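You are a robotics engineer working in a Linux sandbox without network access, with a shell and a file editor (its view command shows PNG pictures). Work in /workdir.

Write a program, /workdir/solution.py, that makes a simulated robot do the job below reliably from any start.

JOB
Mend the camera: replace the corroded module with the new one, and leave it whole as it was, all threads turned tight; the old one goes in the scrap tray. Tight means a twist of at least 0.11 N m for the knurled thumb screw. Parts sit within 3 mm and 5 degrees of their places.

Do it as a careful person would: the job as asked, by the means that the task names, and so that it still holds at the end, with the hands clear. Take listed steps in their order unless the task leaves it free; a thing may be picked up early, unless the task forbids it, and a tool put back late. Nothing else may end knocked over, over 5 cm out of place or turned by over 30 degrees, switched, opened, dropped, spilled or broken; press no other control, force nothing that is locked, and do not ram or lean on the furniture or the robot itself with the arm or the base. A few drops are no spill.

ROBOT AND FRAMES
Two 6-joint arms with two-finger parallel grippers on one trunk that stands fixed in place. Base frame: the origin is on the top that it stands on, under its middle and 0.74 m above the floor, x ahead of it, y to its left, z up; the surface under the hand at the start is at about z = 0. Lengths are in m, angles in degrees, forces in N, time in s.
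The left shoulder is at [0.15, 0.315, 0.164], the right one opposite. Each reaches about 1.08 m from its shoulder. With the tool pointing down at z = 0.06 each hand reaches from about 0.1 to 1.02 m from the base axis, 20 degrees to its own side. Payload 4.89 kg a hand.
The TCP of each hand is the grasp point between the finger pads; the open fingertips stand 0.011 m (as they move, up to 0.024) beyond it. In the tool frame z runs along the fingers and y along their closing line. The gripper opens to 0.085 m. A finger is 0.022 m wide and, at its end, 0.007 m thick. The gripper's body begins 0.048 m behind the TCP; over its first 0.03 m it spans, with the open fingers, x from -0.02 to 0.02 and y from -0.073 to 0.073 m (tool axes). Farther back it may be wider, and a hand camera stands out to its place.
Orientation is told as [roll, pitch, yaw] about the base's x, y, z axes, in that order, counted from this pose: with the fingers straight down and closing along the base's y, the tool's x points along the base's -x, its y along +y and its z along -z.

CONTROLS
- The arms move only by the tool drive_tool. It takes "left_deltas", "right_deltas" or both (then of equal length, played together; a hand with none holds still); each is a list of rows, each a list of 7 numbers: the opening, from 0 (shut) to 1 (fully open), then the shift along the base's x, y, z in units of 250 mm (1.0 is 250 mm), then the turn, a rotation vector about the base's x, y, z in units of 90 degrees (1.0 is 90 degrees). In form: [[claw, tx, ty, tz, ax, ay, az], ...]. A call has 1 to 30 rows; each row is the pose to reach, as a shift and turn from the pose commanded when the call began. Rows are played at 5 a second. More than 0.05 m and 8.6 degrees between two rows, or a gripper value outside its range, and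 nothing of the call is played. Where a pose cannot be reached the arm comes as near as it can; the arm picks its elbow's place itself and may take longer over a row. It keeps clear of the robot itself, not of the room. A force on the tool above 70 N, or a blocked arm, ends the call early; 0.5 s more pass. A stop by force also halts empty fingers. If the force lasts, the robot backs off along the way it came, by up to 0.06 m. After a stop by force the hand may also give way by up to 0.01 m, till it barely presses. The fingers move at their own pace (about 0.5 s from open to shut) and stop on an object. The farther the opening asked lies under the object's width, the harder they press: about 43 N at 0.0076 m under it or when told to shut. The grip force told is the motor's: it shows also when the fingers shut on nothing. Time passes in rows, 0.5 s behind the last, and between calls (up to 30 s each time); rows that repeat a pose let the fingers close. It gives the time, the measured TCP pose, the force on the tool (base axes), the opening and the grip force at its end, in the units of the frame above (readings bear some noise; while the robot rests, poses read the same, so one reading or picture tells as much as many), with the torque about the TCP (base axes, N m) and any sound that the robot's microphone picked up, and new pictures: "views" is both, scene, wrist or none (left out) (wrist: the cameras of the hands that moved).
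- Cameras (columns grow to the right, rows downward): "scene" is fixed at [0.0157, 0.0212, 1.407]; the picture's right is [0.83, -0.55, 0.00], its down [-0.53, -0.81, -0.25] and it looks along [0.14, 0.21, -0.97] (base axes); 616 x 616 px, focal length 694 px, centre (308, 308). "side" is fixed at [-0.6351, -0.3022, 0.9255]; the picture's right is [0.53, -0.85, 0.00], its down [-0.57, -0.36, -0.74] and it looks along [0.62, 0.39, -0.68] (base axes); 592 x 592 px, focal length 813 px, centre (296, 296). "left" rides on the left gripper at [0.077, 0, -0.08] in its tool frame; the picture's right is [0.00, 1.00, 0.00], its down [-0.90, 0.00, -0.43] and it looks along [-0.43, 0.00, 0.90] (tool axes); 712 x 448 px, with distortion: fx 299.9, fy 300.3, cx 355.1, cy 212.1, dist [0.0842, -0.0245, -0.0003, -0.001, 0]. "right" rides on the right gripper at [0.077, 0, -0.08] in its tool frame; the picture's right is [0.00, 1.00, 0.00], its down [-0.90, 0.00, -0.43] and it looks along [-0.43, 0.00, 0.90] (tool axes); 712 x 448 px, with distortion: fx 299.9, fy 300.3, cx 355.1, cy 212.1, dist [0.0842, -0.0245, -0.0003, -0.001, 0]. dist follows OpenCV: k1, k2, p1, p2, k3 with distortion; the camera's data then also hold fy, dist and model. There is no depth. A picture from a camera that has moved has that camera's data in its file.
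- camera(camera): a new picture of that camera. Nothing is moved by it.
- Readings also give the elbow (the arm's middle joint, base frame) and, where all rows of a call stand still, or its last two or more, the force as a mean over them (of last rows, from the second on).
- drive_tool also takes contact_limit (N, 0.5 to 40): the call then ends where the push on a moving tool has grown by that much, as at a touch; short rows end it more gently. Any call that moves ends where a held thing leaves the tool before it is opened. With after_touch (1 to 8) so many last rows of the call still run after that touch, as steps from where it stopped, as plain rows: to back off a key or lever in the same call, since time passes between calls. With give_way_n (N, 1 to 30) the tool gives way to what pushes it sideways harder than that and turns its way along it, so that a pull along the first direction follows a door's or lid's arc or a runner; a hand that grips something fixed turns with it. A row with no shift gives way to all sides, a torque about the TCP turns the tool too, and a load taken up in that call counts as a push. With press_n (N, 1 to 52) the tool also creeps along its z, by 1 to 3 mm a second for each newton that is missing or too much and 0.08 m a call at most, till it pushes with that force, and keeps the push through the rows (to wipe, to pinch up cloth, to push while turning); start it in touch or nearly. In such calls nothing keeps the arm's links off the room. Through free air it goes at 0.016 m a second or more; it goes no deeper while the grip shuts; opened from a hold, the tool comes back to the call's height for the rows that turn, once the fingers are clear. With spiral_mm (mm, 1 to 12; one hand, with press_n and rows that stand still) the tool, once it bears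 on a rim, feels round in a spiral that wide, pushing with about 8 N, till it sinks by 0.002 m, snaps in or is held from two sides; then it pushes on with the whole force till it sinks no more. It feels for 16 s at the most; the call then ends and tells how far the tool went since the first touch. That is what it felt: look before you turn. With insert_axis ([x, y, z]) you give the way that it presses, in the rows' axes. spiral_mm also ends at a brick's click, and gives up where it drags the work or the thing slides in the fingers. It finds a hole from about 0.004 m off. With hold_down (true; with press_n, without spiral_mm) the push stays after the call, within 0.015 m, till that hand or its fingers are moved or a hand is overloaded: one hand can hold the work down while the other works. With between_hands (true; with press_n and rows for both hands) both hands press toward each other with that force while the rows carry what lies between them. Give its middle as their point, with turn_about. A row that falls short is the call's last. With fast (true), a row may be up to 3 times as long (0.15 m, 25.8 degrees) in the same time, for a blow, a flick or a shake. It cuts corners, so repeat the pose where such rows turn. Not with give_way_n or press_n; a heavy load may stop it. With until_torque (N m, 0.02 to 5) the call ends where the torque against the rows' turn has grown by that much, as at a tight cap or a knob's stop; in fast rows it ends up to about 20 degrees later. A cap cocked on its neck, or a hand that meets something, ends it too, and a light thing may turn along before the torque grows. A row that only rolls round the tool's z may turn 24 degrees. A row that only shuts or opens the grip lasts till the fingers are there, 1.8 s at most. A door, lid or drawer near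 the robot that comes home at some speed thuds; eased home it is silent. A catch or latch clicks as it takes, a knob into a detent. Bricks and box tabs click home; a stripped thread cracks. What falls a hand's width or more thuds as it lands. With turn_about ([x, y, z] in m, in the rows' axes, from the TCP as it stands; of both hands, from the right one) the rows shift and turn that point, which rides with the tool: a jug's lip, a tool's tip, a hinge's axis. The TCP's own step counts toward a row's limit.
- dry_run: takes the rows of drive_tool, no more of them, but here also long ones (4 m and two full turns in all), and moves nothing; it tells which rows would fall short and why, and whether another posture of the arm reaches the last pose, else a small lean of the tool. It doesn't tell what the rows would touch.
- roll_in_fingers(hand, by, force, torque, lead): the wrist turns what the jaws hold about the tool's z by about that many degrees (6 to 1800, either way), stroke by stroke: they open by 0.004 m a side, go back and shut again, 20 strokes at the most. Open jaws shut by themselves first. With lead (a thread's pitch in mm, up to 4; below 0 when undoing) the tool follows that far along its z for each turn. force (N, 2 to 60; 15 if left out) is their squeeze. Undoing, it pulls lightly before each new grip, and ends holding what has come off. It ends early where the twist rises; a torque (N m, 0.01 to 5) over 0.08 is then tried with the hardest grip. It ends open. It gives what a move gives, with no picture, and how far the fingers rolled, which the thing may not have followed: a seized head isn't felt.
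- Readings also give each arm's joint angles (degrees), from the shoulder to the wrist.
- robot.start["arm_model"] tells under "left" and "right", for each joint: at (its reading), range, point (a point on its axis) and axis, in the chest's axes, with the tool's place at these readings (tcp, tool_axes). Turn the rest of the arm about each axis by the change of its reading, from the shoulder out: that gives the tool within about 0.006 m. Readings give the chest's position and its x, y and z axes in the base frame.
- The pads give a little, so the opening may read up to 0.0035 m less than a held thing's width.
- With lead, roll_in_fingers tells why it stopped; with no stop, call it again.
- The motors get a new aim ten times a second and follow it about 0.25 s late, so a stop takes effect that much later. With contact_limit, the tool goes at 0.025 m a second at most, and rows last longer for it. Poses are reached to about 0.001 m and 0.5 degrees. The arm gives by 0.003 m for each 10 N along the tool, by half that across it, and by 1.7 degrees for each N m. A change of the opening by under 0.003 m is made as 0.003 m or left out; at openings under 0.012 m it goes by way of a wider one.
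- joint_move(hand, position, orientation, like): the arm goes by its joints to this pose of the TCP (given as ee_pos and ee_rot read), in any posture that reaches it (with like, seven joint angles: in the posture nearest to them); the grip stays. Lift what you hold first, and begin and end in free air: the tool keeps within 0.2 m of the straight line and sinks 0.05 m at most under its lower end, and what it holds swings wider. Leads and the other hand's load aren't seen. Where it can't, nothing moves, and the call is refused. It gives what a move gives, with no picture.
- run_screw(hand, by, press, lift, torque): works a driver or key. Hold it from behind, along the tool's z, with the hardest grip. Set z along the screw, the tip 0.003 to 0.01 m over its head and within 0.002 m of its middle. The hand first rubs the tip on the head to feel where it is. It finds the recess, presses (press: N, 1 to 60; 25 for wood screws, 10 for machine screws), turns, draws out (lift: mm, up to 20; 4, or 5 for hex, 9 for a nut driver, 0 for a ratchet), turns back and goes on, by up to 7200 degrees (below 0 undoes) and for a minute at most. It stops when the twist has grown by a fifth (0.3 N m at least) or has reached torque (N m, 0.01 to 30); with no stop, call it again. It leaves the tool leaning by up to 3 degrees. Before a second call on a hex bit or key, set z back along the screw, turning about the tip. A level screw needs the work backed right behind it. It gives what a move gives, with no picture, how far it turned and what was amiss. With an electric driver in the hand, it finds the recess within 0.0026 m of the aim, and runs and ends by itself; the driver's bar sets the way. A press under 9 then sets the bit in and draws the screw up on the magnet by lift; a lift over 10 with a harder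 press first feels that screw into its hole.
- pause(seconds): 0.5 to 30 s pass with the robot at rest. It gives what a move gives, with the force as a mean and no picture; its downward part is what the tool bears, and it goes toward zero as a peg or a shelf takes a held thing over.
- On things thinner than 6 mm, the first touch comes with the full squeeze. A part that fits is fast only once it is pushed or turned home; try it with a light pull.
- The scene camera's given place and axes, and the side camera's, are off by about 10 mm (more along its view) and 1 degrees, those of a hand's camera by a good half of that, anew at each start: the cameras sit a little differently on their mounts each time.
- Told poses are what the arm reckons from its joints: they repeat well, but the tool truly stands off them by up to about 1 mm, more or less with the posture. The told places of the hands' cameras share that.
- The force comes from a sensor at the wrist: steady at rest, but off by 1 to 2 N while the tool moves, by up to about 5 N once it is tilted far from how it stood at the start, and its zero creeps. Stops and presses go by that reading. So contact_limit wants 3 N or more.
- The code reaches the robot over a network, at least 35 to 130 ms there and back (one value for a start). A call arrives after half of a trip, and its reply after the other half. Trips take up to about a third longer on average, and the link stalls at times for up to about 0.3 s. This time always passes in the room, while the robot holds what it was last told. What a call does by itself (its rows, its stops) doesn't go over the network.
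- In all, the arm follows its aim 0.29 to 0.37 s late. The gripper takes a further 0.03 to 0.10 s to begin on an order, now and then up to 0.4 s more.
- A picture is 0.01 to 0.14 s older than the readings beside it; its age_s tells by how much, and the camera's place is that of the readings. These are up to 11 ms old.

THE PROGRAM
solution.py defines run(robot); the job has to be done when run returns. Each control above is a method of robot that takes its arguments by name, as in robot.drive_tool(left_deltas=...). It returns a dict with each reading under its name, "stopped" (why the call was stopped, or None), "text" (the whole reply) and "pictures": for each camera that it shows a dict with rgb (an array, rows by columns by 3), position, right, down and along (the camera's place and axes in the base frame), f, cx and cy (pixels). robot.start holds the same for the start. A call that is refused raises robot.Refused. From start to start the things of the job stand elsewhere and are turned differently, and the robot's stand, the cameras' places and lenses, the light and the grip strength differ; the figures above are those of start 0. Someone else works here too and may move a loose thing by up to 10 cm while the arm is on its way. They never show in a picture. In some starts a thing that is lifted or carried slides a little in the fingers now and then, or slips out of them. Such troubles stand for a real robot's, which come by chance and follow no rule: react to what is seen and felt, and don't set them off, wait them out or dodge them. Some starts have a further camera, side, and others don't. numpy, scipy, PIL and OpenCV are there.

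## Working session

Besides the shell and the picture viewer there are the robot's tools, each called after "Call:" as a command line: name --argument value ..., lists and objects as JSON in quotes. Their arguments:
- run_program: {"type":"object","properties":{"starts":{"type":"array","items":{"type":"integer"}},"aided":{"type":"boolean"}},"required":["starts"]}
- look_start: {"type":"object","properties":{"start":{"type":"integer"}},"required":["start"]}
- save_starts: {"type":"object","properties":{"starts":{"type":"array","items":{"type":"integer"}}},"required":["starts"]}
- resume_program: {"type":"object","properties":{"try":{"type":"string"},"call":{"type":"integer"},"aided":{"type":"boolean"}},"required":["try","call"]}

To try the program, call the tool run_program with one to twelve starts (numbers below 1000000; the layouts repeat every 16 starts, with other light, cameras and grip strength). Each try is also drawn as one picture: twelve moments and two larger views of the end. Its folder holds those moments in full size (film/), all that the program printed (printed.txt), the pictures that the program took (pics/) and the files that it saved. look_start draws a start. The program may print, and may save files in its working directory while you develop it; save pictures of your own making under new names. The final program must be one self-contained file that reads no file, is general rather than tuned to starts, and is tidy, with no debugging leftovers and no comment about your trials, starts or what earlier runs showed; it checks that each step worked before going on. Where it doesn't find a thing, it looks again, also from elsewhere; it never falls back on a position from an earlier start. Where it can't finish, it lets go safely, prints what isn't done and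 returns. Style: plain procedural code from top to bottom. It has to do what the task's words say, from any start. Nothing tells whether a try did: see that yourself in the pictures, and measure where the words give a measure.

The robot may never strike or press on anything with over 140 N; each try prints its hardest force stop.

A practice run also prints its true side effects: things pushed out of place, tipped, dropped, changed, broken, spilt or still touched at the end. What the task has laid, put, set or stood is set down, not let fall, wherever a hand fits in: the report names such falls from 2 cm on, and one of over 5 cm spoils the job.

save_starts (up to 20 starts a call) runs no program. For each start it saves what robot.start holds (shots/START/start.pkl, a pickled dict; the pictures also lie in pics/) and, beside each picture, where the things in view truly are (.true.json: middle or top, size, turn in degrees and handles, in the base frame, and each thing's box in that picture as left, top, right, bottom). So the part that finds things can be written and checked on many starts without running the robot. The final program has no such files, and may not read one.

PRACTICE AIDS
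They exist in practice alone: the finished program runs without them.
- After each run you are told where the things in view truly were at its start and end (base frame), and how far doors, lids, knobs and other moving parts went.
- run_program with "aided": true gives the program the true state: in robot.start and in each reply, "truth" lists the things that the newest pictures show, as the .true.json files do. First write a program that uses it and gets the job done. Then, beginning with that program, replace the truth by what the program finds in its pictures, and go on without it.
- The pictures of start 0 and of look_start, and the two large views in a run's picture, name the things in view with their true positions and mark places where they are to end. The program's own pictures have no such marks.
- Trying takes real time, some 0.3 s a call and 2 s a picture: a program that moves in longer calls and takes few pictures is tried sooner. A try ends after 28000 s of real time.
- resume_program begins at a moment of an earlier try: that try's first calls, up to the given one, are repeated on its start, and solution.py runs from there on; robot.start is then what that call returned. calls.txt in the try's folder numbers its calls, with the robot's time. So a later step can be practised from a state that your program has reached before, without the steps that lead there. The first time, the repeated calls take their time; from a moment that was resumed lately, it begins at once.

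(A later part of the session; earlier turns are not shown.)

```bash
cd /workdir; ls; ls dev bak; wc -l dev/p1.py dev/p2.py dev/p3.py; cat dev/p1.py
```

```text
__pycache__
bak
dev
pics
runs
shots
solution.py
start0
bak:
p1.py
p1_020.py
p1_021.py
p1_025.py
p2.py
p2_020.py
p2_021.py
p2_025.py
p3.py
p3_020.py
p3_021.py
p3_025.py

dev:
_resume.py
ba.py
bench.py
drops.py
dry_lim.pkl
e1.py
e10.py
e2.py
e3.py
e4.py
e5.py
e6.py
e7.py
e8.py
e9.py
ed.py
h.py
harness.py
held.py
k1.py
k2.py
k3.py
kin.py
l1.py
l2.py
l3.py
l4.py
lib0.py
loc.py
log.sh
m1.npy
m1z.npy
mk.sh
mock.py
mocks.sh
mont.py
p1.py
p2.py
p3.py
plug.py
res.py
shape.py
t1.py
t2.py
t3.py
t4.py
v1.py
vis.py
x1.py
x2.py
x3.py
x4.py
  396 dev/p1.py
  321 dev/p2.py
 1043 dev/p3.py
 1760 total
"""Mend the dome camera: open it, scrap the corroded module, plug in the new one, close it up.

Poses are 4 x 4 matrices in the base frame, lengths are in m (in mm where things are described),
angles in degrees. Every thing is described by a few solids, which serve both to find it in
pictures and to keep the arms off it.
"""
from itertools import islice
from types import SimpleNamespace

import cv2
import numpy as np
from numpy.linalg import inv, norm
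from scipy.optimize import least_squares
from scipy.spatial.transform import Rotation

S = SimpleNamespace()
UP = np.array([0.0, 0.0, 1.0])


class Trouble(Exception):
    """A step did not work."""


# ---------------------------------------------------------------- poses

def pose(xyz=(0, 0, 0), yaw=0, pitch=0, roll=0):
    T = np.eye(4)
    T[:3, :3] = Rotation.from_euler('xyz', (roll, pitch, yaw), degrees=True).as_matrix()
    T[:3, 3] = xyz
    return T


def apply(T, points):
    return np.asarray(points) @ T[:3, :3].T + T[:3, 3]


def nudged(T, shift=(0, 0, 0), turn=(0, 0, 0)):
    """T, shifted and turned (a rotation vector) about its own origin, in the base's axes."""
    T = T.copy()
    T[:3, :3] = Rotation.from_rotvec(turn, degrees=True).as_matrix() @ T[:3, :3]
    T[:3, 3] += shift
    return T


def difference(A, B):
    """The shift and the turn that lead from A to B."""
    return B[:3, 3] - A[:3, 3], Rotation.from_matrix(B[:3, :3] @ A[:3, :3].T).as_rotvec(degrees=True)


def close(A, B, distance, angle):
    shift, turn = difference(A, B)
    return norm(shift) < distance and norm(turn) < angle


def yaw_of(T):
    return np.degrees(np.arctan2(T[1, 0], T[0, 0]))


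def wrapped(angle, period=360):
    return (angle + period / 2) % period - period / 2


def backed(tool, distance):
    tool = tool.copy()
    tool[:3, 3] -= distance * tool[:3, 2]
    return tool


FINGERS_DOWN = pose(pitch=180)


# ---------------------------------------------------------------- the things

def solid(colour, length, width, low, high, x=0, y=0, corner=0, edge=None, frame=np.eye(4)):
    """An upright box with rounded corners. edge: its 'rim' or its 'outline' shows crisply."""
    half, corner = np.array([length, width, high - low]) / 2000, corner / 1000
    place = frame @ pose(np.array([x, y, (low + high) / 2]) / 1000)
    arc = np.radians(np.linspace(0, 90, 11 if corner else 1))
    quarter = half[:2] - corner + corner * np.c_[np.cos(arc), np.sin(arc)]
    rim = np.unique(np.vstack([quarter * (i, j) for i in (1, -1) for j in (1, -1)]).round(7), axis=0)
    points = apply(place, np.vstack([np.c_[rim, np.full(len(rim), z)] for z in (half[2], -half[2])]))
    edge = {None: None, 'rim': points[:len(rim)], 'outline': points}[edge]
    return SimpleNamespace(colour=colour, half=half, corner=corner, place=place, points=points, edge=edge)


def disc(colour, diameter, low, high, **more):
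    return solid(colour, diameter, diameter, low, high, corner=diameter / 2, **more)


def tapered(colour, *profile):
    """A round solid with these (diameter, height) from the bottom up."""
    whole = disc(colour, profile[0][0], profile[0][1], profile[-1][1])
    whole.points = whole.edge = np.vstack([disc(colour, size, z, z, edge='rim').edge for size, z in profile])
    return whole


def placed(solids, T):
    return [SimpleNamespace(**{**vars(s), 'place': T @ s.place, 'points': apply(T, s.points),
                               'edge': None if s.edge is None else apply(T, s.edge)}) for s in solids]


def module(colour):
    return [solid('any', 17.5, 7.5, -21, -15), solid('green', 30, 30, -15, -13, edge='outline'),
            solid(colour, 30, 30, -13, 2.5, edge='outline'), disc('dark', 13, 2.5, 21, edge='outline')]


SCREWS = {'left thumb screw': -0.062, 'right thumb screw': 0.062}
HEAD, PITCH, THREAD = 0.016, 0.0007, 6.3 * 360
HOLDER = pose((-0.21, -0.033, 0))
MODELS = {
    'table': [solid('table', 1460, 880, -40, 0, y=135)],
    'wall': [solid(None, 4000, 200, -700, 2000, y=690), solid(None, 4000, 260, 750, 2000, y=460)],  # with its shelf
    'board': [solid('wood', 200, 130, 0, 12, edge='rim'),
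              solid('white', 156, 90, 12, 34, corner=40, edge='rim'), disc(None, 54, 33, 34.5),
              disc(None, 7, 34, 41, x=-40, y=27), disc(None, 7, 34, 41, x=40, y=-27),
              solid('any', 17, 14, 12, 30, y=51), solid(None, 16, 42, 0, 24, x=3, y=80, corner=7),
              solid(None, 64, 12, 0, 7, frame=pose((0.036, 0.106, 0), 18))],
    'holder': [solid('wood', 100, 34, 0, 18, edge='rim'), solid('any', 146, 24, 0, 5),
               disc(None, 7, 18, 18.1, x=-25, edge='rim'), disc(None, 7, 18, 18.1, x=25, edge='rim')],
    'cradle': [solid('dark', 50, 40, 0, 12, x=190, y=-33), solid('any', 96, 24, 0, 5, x=190, y=-33)],
    **{name: [disc('steel', 16, 0, 15, edge='outline'), disc('any', 4, -14, 0, edge='outline')] for name in SCREWS},
    'cover': [solid('white', 156, 90, 0, 8, corner=40, edge='rim'),
              disc(None, 58, 8, 35), disc(None, 55, 35, 46), disc(None, 42, 46, 55),
              disc(None, 6.6, 8, 8.1, x=-40, y=27, edge='rim'), disc(None, 6.6, 8, 8.1, x=40, y=-27, edge='rim')],
    'shroud': [tapered('dark', (50, 0), (50, 22), (45.5, 36)), disc('hollow', 40.5, 36, 36.1, edge='rim'),
               disc('hollow', 45, -0.1, 0, edge='rim')],
    'ring': [disc('green', 38, 0, 9.6, edge='outline'), disc(None, 33, 9.6, 9.7), disc(None, 14.8, 9.7, 9.8, edge='rim'),
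             disc(None, 14.8, -0.1, 0, edge='rim')],
    'old module': module('rust'),
    'new module': module('metal'),
    'tray': [solid('red', 130, 100, 0, 4, corner=6)]
            + [solid('red', 3, 100, 0, 25, x=x) for x in (-63.5, 63.5)]
            + [solid('red', 130, 3, 0, 25, y=y) for y in (-48.5, 48.5)],
    'leaflet': [solid('any', 420, 2, 0, 297, frame=pose((0, -0.0965, 0), roll=-26.8)),
                solid('any', 420, 2, 0, 272, frame=pose((0, 0.0965, 0), roll=12.6))],
    'unseen': [solid(None, 1200, 460, 0, 265, y=360)],
    'stand': [disc(None, 100, 0, 45), solid(None, 190, 56, 45, 102, x=-35),
              disc(None, 38, 0, 900, frame=pose((-0.006, 0, 0.1), pitch=-12.4)),
              disc(None, 152, 0, 100, x=60, y=420), disc(None, 152, 0, 100, x=60, y=-420)],
}
MODULES, ROUND = ('old module', 'new module'), ('shroud', 'ring', *SCREWS)
BERTH = {'table': 0.0005, 'wall': 0.03, 'leaflet': 0.008, 'unseen': 0.01, 'stand': 0.008}
SEATS = {'cover': 0.034, 'shroud': 0.028, 'ring': 0.048, 'old module': 0.045, 'new module': 0.045,
         **{name: 0.042 for name in SCREWS}}


def corners_of(name, T):
    return apply(T, np.vstack([s.points for s in MODELS[name]]))


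def seat(name):
    rise = PITCH * np.clip(S.undone.get(name, 0), 0, THREAD) / 360
    return S.things['board'] @ pose((SCREWS.get(name, 0), 0, SEATS[name] + rise))


def stowage(name):
    """The place of a screw in the holder."""
    return S.things['holder'] @ pose((0.025 * np.sign(SCREWS[name]), 0, 0.018))


def stowed(name, T):
    return name in SCREWS and close(T, stowage(name), 0.004, 181) and T[2, 2] > 0.98


def seated(name):
    return name in SEATS and name in S.things and close(S.things[name], seat(name), 0.003, 181)


# ---------------------------------------------------------------- the arms

SIDES = {'left': 1, 'right': -1}
UPPER_ARM, FOREARM, OFFSET, WRIST = 0.425, 0.392, 0.134, (0.127, 0.1, 0.242)
JOINT_RANGE = np.array([(-166, 166), (-91, 108), (8, 161), (-62, 269), (-166, 166), (-172, 172)])
OWN_BERTHS = (0.028, 0.022, 0.033)
OPEN = 0.085


def other(hand):
    return 'right' if hand == 'left' else 'left'


def measured(hand):
    roll, pitch, yaw = S.reply[hand + '_ee_rot']
    return pose(S.reply[hand + '_ee_pos'], yaw, pitch, roll) @ FINGERS_DOWN


def forward(hand, joints):
    """The tool's pose, and the links as (start, end, radius), from the foot out."""
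    q1, q2, q4, q5, q6, q7 = np.radians(joints)
    s = SIDES[hand]
    out, aside = np.array([np.cos(q1), -s * np.sin(q1), 0]), np.array([-np.sin(q1), -s * np.cos(q1), 0])
    base = S.base[hand]
    elbow = base + UPPER_ARM * (np.sin(q2) * out + np.cos(q2) * UP)
    first = elbow + FOREARM * (np.sin(q2 + q4) * out + np.cos(q2 + q4) * UP) + (OFFSET - WRIST[0]) * aside
    second = first + WRIST[0] * aside
    axis = np.cos(q2 + q4 - q5) * out - np.sin(q2 + q4 - q5) * UP
    third = second + WRIST[1] * axis
    z = np.cos(q6) * aside + s * np.sin(q6) * np.cross(axis, aside)
    x = -np.cos(q7) * axis - s * np.sin(q7) * np.cross(axis, z)
    T = np.eye(4)
    T[:3] = np.c_[x, np.cross(z, x), z, third + WRIST[2] * z]
    return T, [(base - 0.1 * UP, base, 0.062), (base, base + 0.15 * aside, 0.062),
               (base + 0.138 * aside, elbow + 0.138 * aside, 0.054), (elbow + 0.15 * aside, elbow, 0.062),
               (elbow, first, 0.042), (first - 0.015 * aside, second, 0.045),
               (second - 0.015 * axis, third, 0.045), (third - 0.015 * z, third + 0.11 * z, 0.041)]


def inverse(hand, T):
    """The joint angles for this pose of the tool, in the arm's present posture, or None."""
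    mirror = np.array([1, SIDES[hand], 1])
    x, z = T[:3, 0] * mirror, T[:3, 2] * mirror
    wrist = (T[:3, 3] - S.base[hand]) * mirror - WRIST[2] * z
    if norm(wrist[:2]) < OFFSET + 0.02:
        return None
    heading = np.arctan2(wrist[1], wrist[0]) + np.arcsin(OFFSET / norm(wrist[:2]))
    out, aside = np.array([np.cos(heading), np.sin(heading), 0]), np.array([np.sin(heading), -np.cos(heading), 0])
    square = np.cross(aside, z)
    if norm(square) < 0.25:
        return None
    axis = np.sign(S.reply[hand + '_joint angles'][5]) * square / norm(square)
    u, v = (wrist - WRIST[1] * axis) @ out, wrist[2] - WRIST[1] * axis[2]
    bend = (u * u + v * v - UPPER_ARM ** 2 - FOREARM ** 2) / (2 * UPPER_ARM * FOREARM)
    if abs(bend) > 1:
        return None
    q4 = np.arccos(bend)
    q2 = np.arctan2(u, v) - np.arctan2(FOREARM * np.sin(q4), UPPER_ARM + FOREARM * bend)
    joints = np.degrees([-heading, q2, q4, q2 + q4 + np.arctan2(axis[2], axis @ out),
                         np.arctan2(square @ axis, aside @ z), np.arctan2(-x @ np.cross(axis, z), -x @ axis)])
    joints[0], joints[3] = wrapped(joints[0]), wrapped(joints[3] - 105) + 105
    return joints if ((joints > JOINT_RANGE[:, 0]) & (joints < JOINT_RANGE[:, 1])).all() else None


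def joints_now(hand):
    joints = inverse(hand, measured(hand))
    return np.delete(S.reply[hand + '_joint angles'], 2) if joints is None else joints


def fingertips(width):
    """How far the fingertips stand beyond the TCP at this opening."""
    return np.sqrt(0.057 ** 2 - (width / 2 - 0.0055) ** 2) - 0.0324


def hand_balls(width):
    """The gripper with its camera as balls (x, y, z, radius) in the tool's frame."""
    tip, half = fingertips(width), width / 2
    finger = [(x, half + 0.0035 + 0.0005 * k, tip - 0.0035 - 0.006 * k, 0.0035 + 0.0005 * k)
              for x in (-0.0075, 0, 0.0075) for k in range(6)]
    finger += [(x, half + 0.013 + (0.045 - 0.7 * half) * k, tip - 0.046 - (0.024 + tip) * k, 0.013)
               for x in (-0.008, 0.008) for k in (0, 0.33, 0.66, 1)]
    body = [(0, y, z, 0.022) for y in (-0.025, 0, 0.025) for z in (-0.068, -0.088)]
    body += [(0, 0, -0.115, 0.039), (-0.038, 0, -0.088, 0.022), (-0.038, 0, -0.106, 0.022),
             (0.083, 0, -0.094, 0.02), (0.055, 0, -0.108, 0.01)]
    return np.vstack([finger, np.array(finger) * (1, -1, 1, 1), body])


def balls_along(start, end, radius):
    count = int(norm(np.subtract(end, start)) / max(0.6 * radius, 0.012)) + 2
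    return np.c_[np.linspace(start, end, count), np.full(count, radius)]


def arm_balls(hand, joints, width, load=()):
    """Balls for each link and, last, for the gripper with its load."""
    T, links = forward(hand, joints)
    gripper = np.vstack([hand_balls(width), *load])
    return [balls_along(*link) for link in links] + [np.c_[apply(T, gripper[:, :3]), gripper[:, 3]]]


def carried(name, in_tool):
    points = np.vstack([apply(in_tool, s.points[::1 + len(s.points) // 20]) for s in MODELS[name]])
    return [np.c_[points, np.full(len(points), 0.001)]]


# ---------------------------------------------------------------- keeping clear

def surroundings(hand, skip=()):
    """What this hand has to keep off. An arm that is still at work counts as parked."""
    names = [name for name in S.things if name not in skip]
    solids = [s for name in names for s in MODELS[name]]
    idle = other(hand)
    joints = joints_now(idle) if hand == S.hand else S.parked[idle]
    return SimpleNamespace(
        frames=np.array([inv(S.things[name] @ s.place)[:3] for name in names for s in MODELS[name]]),
        cores=np.array([s.half - (s.corner, s.corner, 0) for s in solids])[:, :, None],
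        corners=np.array([s.corner for s in solids])[:, None],
        starts=np.cumsum([0] + [len(MODELS[name]) for name in names[:-1]]),
        berths=np.array([BERTH.get(name, 0) for name in names]),
        arm=np.vstack(arm_balls(idle, joints, OPEN)))


def distances(room, balls):
    """The distance of each ball from each thing, less the berth that the thing is given."""
    over = np.abs(room.frames[:, :, :3] @ balls[:, :3].T + room.frames[:, :, 3:]) - room.cores
    flat = np.hypot(*np.maximum(over[:, :2], 0).swapaxes(0, 1)) + np.minimum(over[:, :2].max(1), 0) - room.corners
    gap = np.hypot(np.maximum(flat, 0), np.maximum(over[:, 2], 0)) + np.minimum(np.maximum(flat, over[:, 2]), 0)
    return np.minimum.reduceat(gap - balls[:, 3], room.starts) - room.berths[:, None]


def apart(first, second):
    squares = (first[:, :3] ** 2).sum(1)[:, None] + (second[:, :3] ** 2).sum(1) - 2 * first[:, :3] @ second[:, :3].T
    return (np.sqrt(np.abs(squares)) - first[:, 3:] - second[:, 3]).min()


def gaps(room, hand, joints, width, load=()):
    """The room left to each thing, to the other arm and to the arm itself."""
    links = arm_balls(hand, joints, width, load)
    moving, outer = np.vstack(links[2:]), np.vstack(links[5:])
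    own = min(apart(outer, links[k]) - berth for k, berth in enumerate(OWN_BERTHS))
    return np.r_[distances(room, moving).min(1), apart(moving, room.arm) - 0.035 - S.caution, own - S.caution,
                 apart(links[8], links[4]) - 0.013]


def crowding(room, hand, T, width, load=()):
    """0 where the arm has plenty of room in this pose, more where it has little, inf where it has none.

    With no opening given, the pose is only aimed at, to push, and only the robot itself can be in its way.
    """
    joints = inverse(hand, T)
    if joints is None:
        return np.inf
    left = gaps(room, hand, joints, width, load) if width else gaps(room, hand, joints, OPEN / 2)[-3:]
    return np.exp(-left / 0.012).sum() if left.min() > 0 else np.inf


def choose(options, skip=(), hands=None, most=60):
    """The first hand that can do any of the options (cost, checks, result), and its best result.

    The checks are (pose, opening, load) for each pose that the hand has to take.
    """
    options = sorted(options, key=lambda option: option[0])
    for hand in hands or S.hands:
        room, now, known, found = surroundings(hand, skip), joints_now(hand), {}, []
        for cost, checks, result in options:
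            for T, width, load in checks:
                key = (T.tobytes(), width, len(load))
                if key not in known:
                    known[key] = crowding(room, hand, T, width, load)
                cost += known[key]
                if cost == np.inf:
                    break
            else:
                way = np.array([now] + [inverse(hand, check[0]) for check in checks])
                found.append((cost + np.abs(np.diff(way, axis=0)).max(1).sum() / 400, result))
                if len(found) == most:
                    break
        if found:
            return hand, min(found, key=lambda entry: entry[0])[1]
    return None, None


def between(hand, start, end):
    """Joint angles on the straight way from start to end, about 1 cm and 3 degrees apart."""
    reach = norm(forward(hand, start)[0][:3, 3] - forward(hand, end)[0][:3, 3])
    return np.linspace(start, end, int(max(reach / 0.01, np.abs(end - start).max() / 3)) + 2)


def detours(hand, start, end, clear):
    """Ways from start to end that may be clear: over the top, and then by trees of random stops from both ends."""
    yield [start, end]
    for height in np.arange(0.02, 0.13, 0.02):
        above = [inverse(hand, nudged(forward(hand, joints)[0], height * UP)) for joints in (start, end)]
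        if all(joints is not None for joints in above):
            yield [start, *above, end]
    trees = [[start]], [[end]]
    for attempt in range(4000):
        own, far = trees[attempt % 2], trees[1 - attempt % 2]
        branch = own[S.random.integers(len(own))]
        T, size = forward(hand, branch[-1])[0], S.random.uniform(0.1, 1)
        upright = np.degrees(np.cross(T[:3, 2], -UP)) * S.random.uniform() * (not S.held)
        stop = inverse(hand, nudged(T, size * S.random.normal((0, 0, 0.04), 0.1),
                                    size * (upright + S.random.normal(0, 50) * UP)))
        if stop is not None and clear(branch[-1], stop):
            own.append(branch + [stop])
            way = own[-1] + min(far, key=lambda branch: norm((branch[-1] - stop) * (1, 1, 1, 0.5, 0.5, 0.1)))[::-1]
            yield way[::-1] if attempt % 2 else way


def route(hand, start, end, width, load):
    """Stops in joint space, with a clear straight way from each to the next."""
    room, known = surroundings(hand), {}
    need = np.minimum.reduce([gaps(room, hand, joints, width, load) for joints in (start, end)])
    need = np.minimum(need - 0.002, 0.008)

    def clear(first, second):
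        key = frozenset((first.tobytes(), second.tobytes()))
        if key not in known:
            way = S.random.permutation(between(hand, first, second))
            known[key] = all((gaps(room, hand, joints, width, load) > need).all() for joints in way)
        return known[key]

    for way in detours(hand, start, end, clear):
        if all(map(clear, way, way[1:])):
            stops = [0]
            while stops[-1] < len(way) - 1:
                stops.append(next(k for k in range(len(way) - 1, 0, -1) if clear(way[stops[-1]], way[k])))
            return [way[k] for k in stops]
    raise Trouble('there is no clear way for the %s arm' % hand)
```

```bash
cd /workdir; cat dev/p2.py
```

```text
# ---------------------------------------------------------------- seeing

# Ranges of brightness, blueness and greenness (logarithms), counted from the table's colour.
RANGES = {'table': ((-1.3, 0.7), (-0.15, 0.3), (-0.15, 0.15)),
          'wood': ((-1.3, 1.2), (-1.4, -0.52), (-0.1, 0.4)),
          'white': ((-0.3, 3), (-0.58, -0.17), (-0.16, 0.16)),
          'dark': ((-4, -0.2), (-0.6, -0.17), (-0.2, 0.2)),
          'metal': ((-4, 3), (-0.55, -0.11), (-0.2, 0.2)),
          'steel': ((-4, 3), (-0.7, -0.11), (-0.2, 0.2)),
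          'green': ((-4, 3), (-0.7, 0.3), (0.17, 4)),
          'red': ((-4, 3), (-4, -0.5), (-4, -0.3)),
          'rust': ((-4, 1), (-4, -0.5), (-0.3, 0.4)),
          'hollow': None, 'any': None, None: None}
COLOURS = list(RANGES)
UNKNOWN = COLOURS.index(None)
FLAT, UPRIGHT, FREE = (0, 1, 5), (0, 1, 2, 5), (0, 1, 2, 3, 4, 5)
MAP_SIDE, MAP_CELL = 241, 0.005


def view_of(picture, camera):
    """A picture without its distortion, with how well each pixel suits each colour."""
    K = np.array([[picture['f'], 0, picture['cx']], [0, picture.get('fy', picture['f']), picture['cy']], [0, 0, 1]])
    height, width = picture['rgb'].shape[:2]
    u, v = cv2.initUndistortRectifyMap(K, np.array(picture.get('dist', np.zeros(5)), float), None, K,
                                       (width, height), cv2.CV_32FC1)
    rgb = cv2.remap(picture['rgb'].astype(np.float32), u, v, cv2.INTER_LINEAR)
    red, green, blue = cv2.split(np.log(cv2.GaussianBlur(rgb, (0, 0), 0.7) + 8))
    traits = [(red + green + blue) / 3, blue - red, 2 * green - red - blue]
    table = (traits[1] > 0.17) & (traits[1] < 0.45) & (np.abs(traits[2]) < 0.12)
    normal = [np.median(trait[table]) for trait in traits] if table.mean() > 0.03 else (4.6, 0.29, 0)
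    traits = [trait - middle for trait, middle in zip(traits, normal)]
    traits[1] -= np.clip((-0.7 - traits[0]) / 0.6, 0, 1) * np.maximum(traits[1] + 0.3, 0)  # near black counts as grey
    suits = np.zeros((len(COLOURS), height, width), np.float16)
    for k, colour in enumerate(COLOURS[:-3]):
        inside = [np.minimum(trait - low, high - trait) for trait, (low, high) in zip(traits, RANGES[colour])]
        suits[k] = np.clip(0.5 + np.minimum.reduce(inside) / 0.08, 0, 1)
    suits[COLOURS.index('hollow')] = np.maximum(suits[COLOURS.index('dark')], suits[COLOURS.index('green')])
    suits[COLOURS.index('any')] = 1 - suits[0]
    told = np.eye(4)
    told[:3, :3] = Rotation.from_matrix(np.c_[picture['right'], picture['down'], picture['along']]).as_matrix()
    told[:3, 3] = picture['position']
    arms = [arm_balls(hand, joints_now(hand), S.reply[hand + '_gripper_width']) for hand in SIDES]
    return SimpleNamespace(camera=camera, told=told, K=K, rgb=rgb, suits=suits, arms=np.vstack(arms[0] + arms[1]),
                           blank=(u < 1) | (v < 1) | (u > width - 2) | (v > height - 2))


def eye(view):
    return view.told @ S.mount.get(view.camera, np.eye(4))


def pixels(view, points):
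    """The pixels of points that are given in the camera's frame."""
    return (points / points[:, 2:]) @ view.K[:2].T


def at_height(view, pixel, z):
    camera = eye(view)
    ray = camera[:3, :3] @ inv(view.K) @ (*pixel, 1)
    return camera[:3, 3] + ray * (z - camera[2, 3]) / min(ray[2], -1e-3)


def hull(view, points):
    return cv2.convexHull(pixels(view, points).astype(np.float32))[:, 0]


def top_face(box, T):
    """The corners of the face that points up. The other faces of a metal box mirror the table."""
    return box.points[np.argsort(apply(T, box.points)[:, 2])[4:]]


def paint(view, solids, T, margin=None):
    """Which solid shows at each pixel (-1: none), and the part of the picture that this covers."""
    to_camera = inv(eye(view)) @ T
    height, outlines = inv(to_camera)[2, 3], []
    for k in sorted(range(len(solids)), key=lambda k: -abs(solids[k].place[2, 3] - height)):
        points = apply(to_camera, solids[k].points)
        ahead = points[:, 2] > 0.02
        if not ahead.all():
            a, b = points[ahead][:, None], points[~ahead][None]
            cuts = a + (b - a) * (a[..., 2:] - 0.02) / (a[..., 2:] - b[..., 2:])
            points = np.vstack([points[ahead], cuts.reshape(-1, 3)])
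        if len(points) and solids[k].colour == 'metal' and ahead.all():
            outlines.append((len(solids), hull(view, points)))
            outlines.append((k, hull(view, apply(to_camera, top_face(solids[k], T)))))
        elif len(points):
            outlines.append((k, hull(view, points)))
    low, high = np.zeros(2, int), np.array(view.blank.shape[::-1])
    if margin is not None and outlines:
        corners = np.vstack([outline for _, outline in outlines])
        low = np.clip(corners.min(0) - margin, 0, high - 1).astype(int)
        high = np.clip(corners.max(0) + margin + 1, low + 1, high).astype(int)
    shown = np.full((high - low)[::-1], -1, np.int16)
    for k, outline in outlines:
        cv2.fillConvexPoly(shown, np.round((outline - low) * 16).astype(np.int32), k, shift=4)
    return shown, (slice(low[1], high[1]), slice(low[0], high[0]))


def colours_of(solids):
    return np.array([COLOURS.index(s.colour) for s in solids] + [UNKNOWN])


def backdrop(view, skip=()):
    """What the picture should show without the skipped things, and how well it does."""
    colour = np.full(view.blank.shape, UNKNOWN if 'table' in S.things else 0)
    names = [name for name in S.things if name not in (*skip, 'wall', 'unseen')]
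    for name in sorted(names, key=lambda name: corners_of(name, S.things[name])[:, 2].max() - 0.02 * (name in MODULES)):
        shown, _ = paint(view, MODELS[name], S.things[name])
        colour = np.where(shown < 0, colour, colours_of(MODELS[name])[shown])
    hidden = view.blank.astype(np.uint8)
    centres = apply(inv(eye(view)), view.arms[:, :3])
    for centre, radius in zip(centres, view.arms[:, 3] + 0.002):
        if centre[2] > 1.3 * radius + 0.01:
            middle = tuple(int(x) for x in pixels(view, centre[None])[0])
            cv2.circle(hidden, middle, int(view.K[0, 0] * radius * norm(centre) / centre[2] ** 2) + 1, 1, -1)
    if S.held and S.held.name not in skip:
        shown, _ = paint(view, MODELS[S.held.name], measured(S.hand) @ S.held.in_tool)
        hidden |= cv2.dilate((shown >= 0).astype(np.uint8), np.ones((9, 9)))
    colour[hidden > 0] = UNKNOWN
    known = colour != UNKNOWN
    usual = np.take_along_axis(view.suits, colour[None], 0)[0].astype(np.float32)
    return SimpleNamespace(view=view, colour=colour, hidden=hidden > 0, known=known, usual=usual,
                           strange=(1 - usual) * known)


def gain(back, solids, T):
    """How many more pixels are explained with the thing at T than without it."""
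    shown, box = paint(back.view, solids, T, 0)
    step = 1 + int(np.sqrt(shown.size) / 110)
    box = tuple(slice(side.start, side.stop, step) for side in box)
    colour = colours_of(solids)[shown[::step, ::step]]
    own = np.take_along_axis(back.view.suits[(slice(None), *box)], colour[None], 0)[0]
    return ((own - back.usual[box]) * (back.known[box] & (colour != UNKNOWN))).sum() * step ** 2


def likeness(back, solids, T):
    """Near 1 where the thing shows at T in its colours, with nothing unexplained around it."""
    shown, box = paint(back.view, solids, T, 12)
    colour, covered = colours_of(solids)[shown], (shown >= 0).astype(np.uint8)
    seen = (colour != UNKNOWN) & back.known[box]
    if seen.sum() < max(30, 0.3 * (colour != UNKNOWN).sum()):
        return 0
    own = np.take_along_axis(back.view.suits[(slice(None), *box)], colour[None], 0)[0]
    around = cv2.distanceTransform(1 - covered, cv2.DIST_L2, 3)
    around = (around > 1.5) & (around < np.clip(0.15 * np.sqrt(covered.sum()), 4, 12)) & back.known[box]
    corners = pixels(back.view, apply(inv(eye(back.view)) @ T, np.vstack([s.points for s in solids])))
    in_sight = ((corners > 0) & (corners < back.known.shape[::-1])).all(1).mean() * seen.sum() / (colour != UNKNOWN).sum()
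    spill = back.strange[box][around].sum() / (around.sum() + 1)
    return (own[seen].astype(float).mean() - spill) * min(0.4 + in_sight, 1)


def stirred(T, free, amounts):
    """T, changed in its free directions: shifts in m, turns in radians."""
    change = np.zeros(6)
    change[list(free)] = amounts
    return nudged(T, change[:3], np.degrees(change[3:]))


def climb(backs, solids, T, free, step, rounds=4):
    """The pose near T that explains the most, sought in steps that get smaller."""
    size = max(np.abs(s.points).max() for s in solids)
    best = sum(gain(back, solids, T) for back in backs)
    for _ in range(rounds):
        moves = np.diag([step if axis < 3 else min(step / size, 0.3) for axis in free])
        for _ in range(12):
            before = best
            for move in (*moves, *-moves):
                trial = stirred(T, free, move)
                value = sum(gain(back, solids, trial) for back in backs)
                if value > best:
                    best, T = value, trial
            if best == before:
                break
        step /= 2
    return best, T


def edge_marks(back, solids, T, reach):
    """Points on the thing's edges, with the pixel, the normal and the strength of the edge seen near each."""
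    view, to_camera = back.view, inv(eye(back.view)) @ T
    shown, _ = paint(view, solids, T)
    points, normals, owners = [], [], []
    for k, s in enumerate(solids):
        edge = top_face(s, T) if s.colour == 'metal' else s.edge
        if edge is not None and apply(to_camera, edge)[:, 2].min() > 0.02:
            flat = pixels(view, apply(to_camera, edge))
            order = cv2.convexHull(flat.astype(np.float32), returnPoints=False)[:, 0]
            for a, b in zip(order, np.roll(order, -1)):
                run = flat[b] - flat[a]
                for share in np.arange(S.random.uniform(0, 3), min(norm(run), 2000), 3) / norm(run):
                    points.append(edge[a] + share * (edge[b] - edge[a]))
                    normals.append(np.array([run[1], -run[0]]) / norm(run))
                    owners.append(k)
    points, normals = np.reshape(points, (-1, 3)), np.reshape(normals, (-1, 2))
    flat = pixels(view, apply(to_camera, points))
    size = np.array(shown.shape[::-1])
    inner, outer = (np.clip(np.round(flat + k * normals), 0, size - 1).astype(int).T[::-1] for k in (-1.5, reach))
    keep = (shown[tuple(inner)] == owners) & ~back.hidden[tuple(inner)] & ~back.hidden[tuple(outer)]
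    keep &= ((flat > reach + 2) & (flat < size - reach - 3)).all(1)
    points, normals, flat = points[keep], normals[keep], flat[keep]
    if not keep.any():
        return points, flat, normals, np.zeros(0)
    offsets = np.arange(-reach - 1, reach + 1.1, 0.5)
    line = flat[:, None] + offsets[:, None] * normals[:, None]
    profile = sum(cv2.remap(view.rgb, (line + k * normals[:, None, ::-1] * (1, -1)).astype(np.float32), None,
                            cv2.INTER_CUBIC) for k in (-1, 0, 1)) / 3
    slope = norm(profile[:, 2:] - profile[:, :-2], axis=2)
    peak = 1 + (slope * np.exp(-0.5 * (offsets[1:-1] / reach) ** 2))[:, 1:-1].argmax(1)
    left, top, right = (slope[np.arange(len(peak)), peak + k] for k in (-1, 0, 1))
    offset = offsets[1 + peak] + np.clip(0.25 * (right - left) / np.maximum(2 * top - left - right, 1e-3), -0.5, 0.5)
    return points, flat + offset[:, None] * normals, normals, np.clip(top / 10 - 0.3, 0, 1)


def refine(backs, solids, T, free, guesses=None, reaches=(4, 2.5, 2)):
    """Fit the thing's edges; gives its pose and the share of them that fit.

    With guesses, one rough pose for each picture, the camera's seat on its mount is fitted too.
    """
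    camera, share = backs[0].view.camera, 0
    for turn, reach in enumerate(reaches):
        starts = guesses if guesses and turn == 0 else [T] * len(backs)
        marks = [edge_marks(back, solids, start, reach) for back, start in zip(backs, starts)]
        strengths = np.concatenate([mark[3] for mark in marks])
        if strengths.sum() < 12:
            return T, 0
        mount = S.mount.get(camera, np.eye(4))

        def misses(x):
            thing = stirred(T, free, x[:len(free)])
            fixed = stirred(mount, FREE, x[len(free):]) if guesses else mount
            return np.concatenate([
                ((pixels(back.view, apply(inv(back.view.told @ fixed) @ thing, points)) - flat) * normals).sum(1)
                for back, (points, flat, normals, _) in zip(backs, marks)])

        x = np.zeros(len(free) + (6 if guesses else 0))
        for scale in (30, 2, 0.6) if guesses else (1.5, 0.6):
            x = least_squares(lambda x: np.r_[misses(x) * strengths, 20 * x], x, loss='cauchy', f_scale=scale,
                              x_scale=0.001, max_nfev=25).x
        share = (strengths * (np.abs(misses(x)) < 1.2)).sum() / len(strengths)
        T = stirred(T, free, x[:len(free)])
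        if guesses:
            S.mount[camera] = stirred(mount, FREE, x[len(free):])
    return T, share


def detect(back, solids, rests, turns, most=4):
    """Where a thing may rest on the table, as (likeness, pose), the likeliest first."""
    view = back.view
    own = view.suits[[k for k in colours_of(solids) if k != UNKNOWN]].max(0)
    mask = cv2.morphologyEx((own * back.strange > 0.5).astype(np.uint8), cv2.MORPH_CLOSE, np.ones((3, 3)))
    _, _, stats, middles = cv2.connectedComponentsWithStats(cv2.morphologyEx(mask, cv2.MORPH_OPEN, np.ones((3, 3))))
    seeds = []
    for area, middle in zip(stats[1:, cv2.CC_STAT_AREA], middles[1:]):
        starts = []
        for rest in rests:
            points = apply(rest, np.vstack([s.points for s in solids]))
            centre = (points.min(0) + points.max(0)) / 2
            place = at_height(view, middle, centre[2])
            starts += [pose(place * (1, 1, 0), turn) @ nudged(rest, -centre * (1, 1, 0)) for turn in turns]
        whole = (paint(view, solids, starts[0], 0)[0] >= 0).sum()
        if norm(place[:2]) < 1.2 and whole > 60 and 0.12 < area / whole < 4:
            values = [gain(back, solids, T) for T in starts]
            seeds.append((max(values) / whole, [starts[k] for k in np.argsort(values)[::-1][:5]]))
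    step, found = 0.2 * max(np.abs(s.points).max() for s in solids), []
    for _, starts in sorted(seeds, key=lambda seed: -seed[0])[:most]:
        _, T = max((climb([back], solids, T, FLAT, step, 2) for T in starts), key=lambda result: result[0])
        _, T = climb([back], solids, T, FLAT, step / 2, 5)
        found.append((likeness(back, solids, T), T))
    return sorted(found, key=lambda entry: -entry[0])


def gathered(backs, solids, point, most=3):
    """The places near this point where the pictures agree on something unexplained in the thing's colours."""
    steps = np.arange(-0.12, 0.121, 0.006)
    grid = np.stack(np.meshgrid(point[0] + steps, point[1] + steps, np.arange(0.005, 0.09, 0.008)), -1).reshape(-1, 3)
    size, votes = np.median(np.ptp(np.vstack([s.points for s in solids]), axis=0)), np.zeros(len(grid))
    for back in backs:
        own = back.view.suits[[k for k in colours_of(solids) if k != UNKNOWN]].max(0) * (1 - back.usual) * back.known
        camera = inv(eye(back.view))
        own = cv2.GaussianBlur(own.astype(np.float32), (0, 0), 0.35 * size * back.view.K[0, 0] / apply(camera, point)[2])
        spots = np.clip(np.round(pixels(back.view, apply(camera, grid))), 0, np.array(own.shape[::-1]) - 1).astype(int)
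        votes += np.sqrt(own[spots[:, 1], spots[:, 0]])
    places = []
    while len(places) < most and votes.max() > 0.25 * len(backs):
        places.append(grid[votes.argmax()])
        votes[norm(grid - places[-1], axis=1) < 0.8 * size] = 0
    return places


def fit_freely(backs, solids, starts):
    """The pose that explains the pictures best, from the best of these starts, and how surely (0 to 1)."""
    starts = sorted(starts, key=lambda T: -sum(gain(back, solids, T) for back in backs))[:6]
    found = []
    for _, T in sorted((climb(backs, solids, T, FREE, 0.006, 2) for T in starts), key=lambda result: -result[0])[:3]:
        _, T = climb(backs, solids, T, FREE, 0.002, 2)
        found.append(judged(backs, solids, T))
    return max(found, key=lambda entry: entry[0])


def judged(backs, solids, T):
    T, share = refine(backs, solids, T, FREE, reaches=(6, 3, 2))
    like = np.median([likeness(back, solids, T) for back in backs])
    return (like + share) / 2 if any(s.edge is not None for s in solids) else like, T


def map_points():
    """The cells of the map of the table, which is centred under the robot."""
    steps = (np.arange(MAP_SIDE) - MAP_SIDE // 2) * MAP_CELL
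    x, y = np.meshgrid(steps, steps, indexing='ij')
    return np.c_[x.ravel(), y.ravel(), np.zeros(x.size)] + S.map_centre


def update_map(back):
    """Note which cells of the table this picture shows bare (1) or covered by something unknown (-1)."""
    points = apply(inv(eye(back.view)), map_points())
    flat = np.round(pixels(back.view, points)).astype(int)
    cells = np.flatnonzero((points[:, 2] > 0.05) & ((flat >= 0) & (flat < back.known.shape[::-1])).all(1))
    spots = flat[cells, 1], flat[cells, 0]
    table = cv2.erode((back.colour == 0).astype(np.uint8), np.ones((9, 9)))[spots] > 0
    S.map[cells[table]] = np.where(cv2.blur(back.usual, (3, 3))[spots][table] > 0.4, 1, -1)
```

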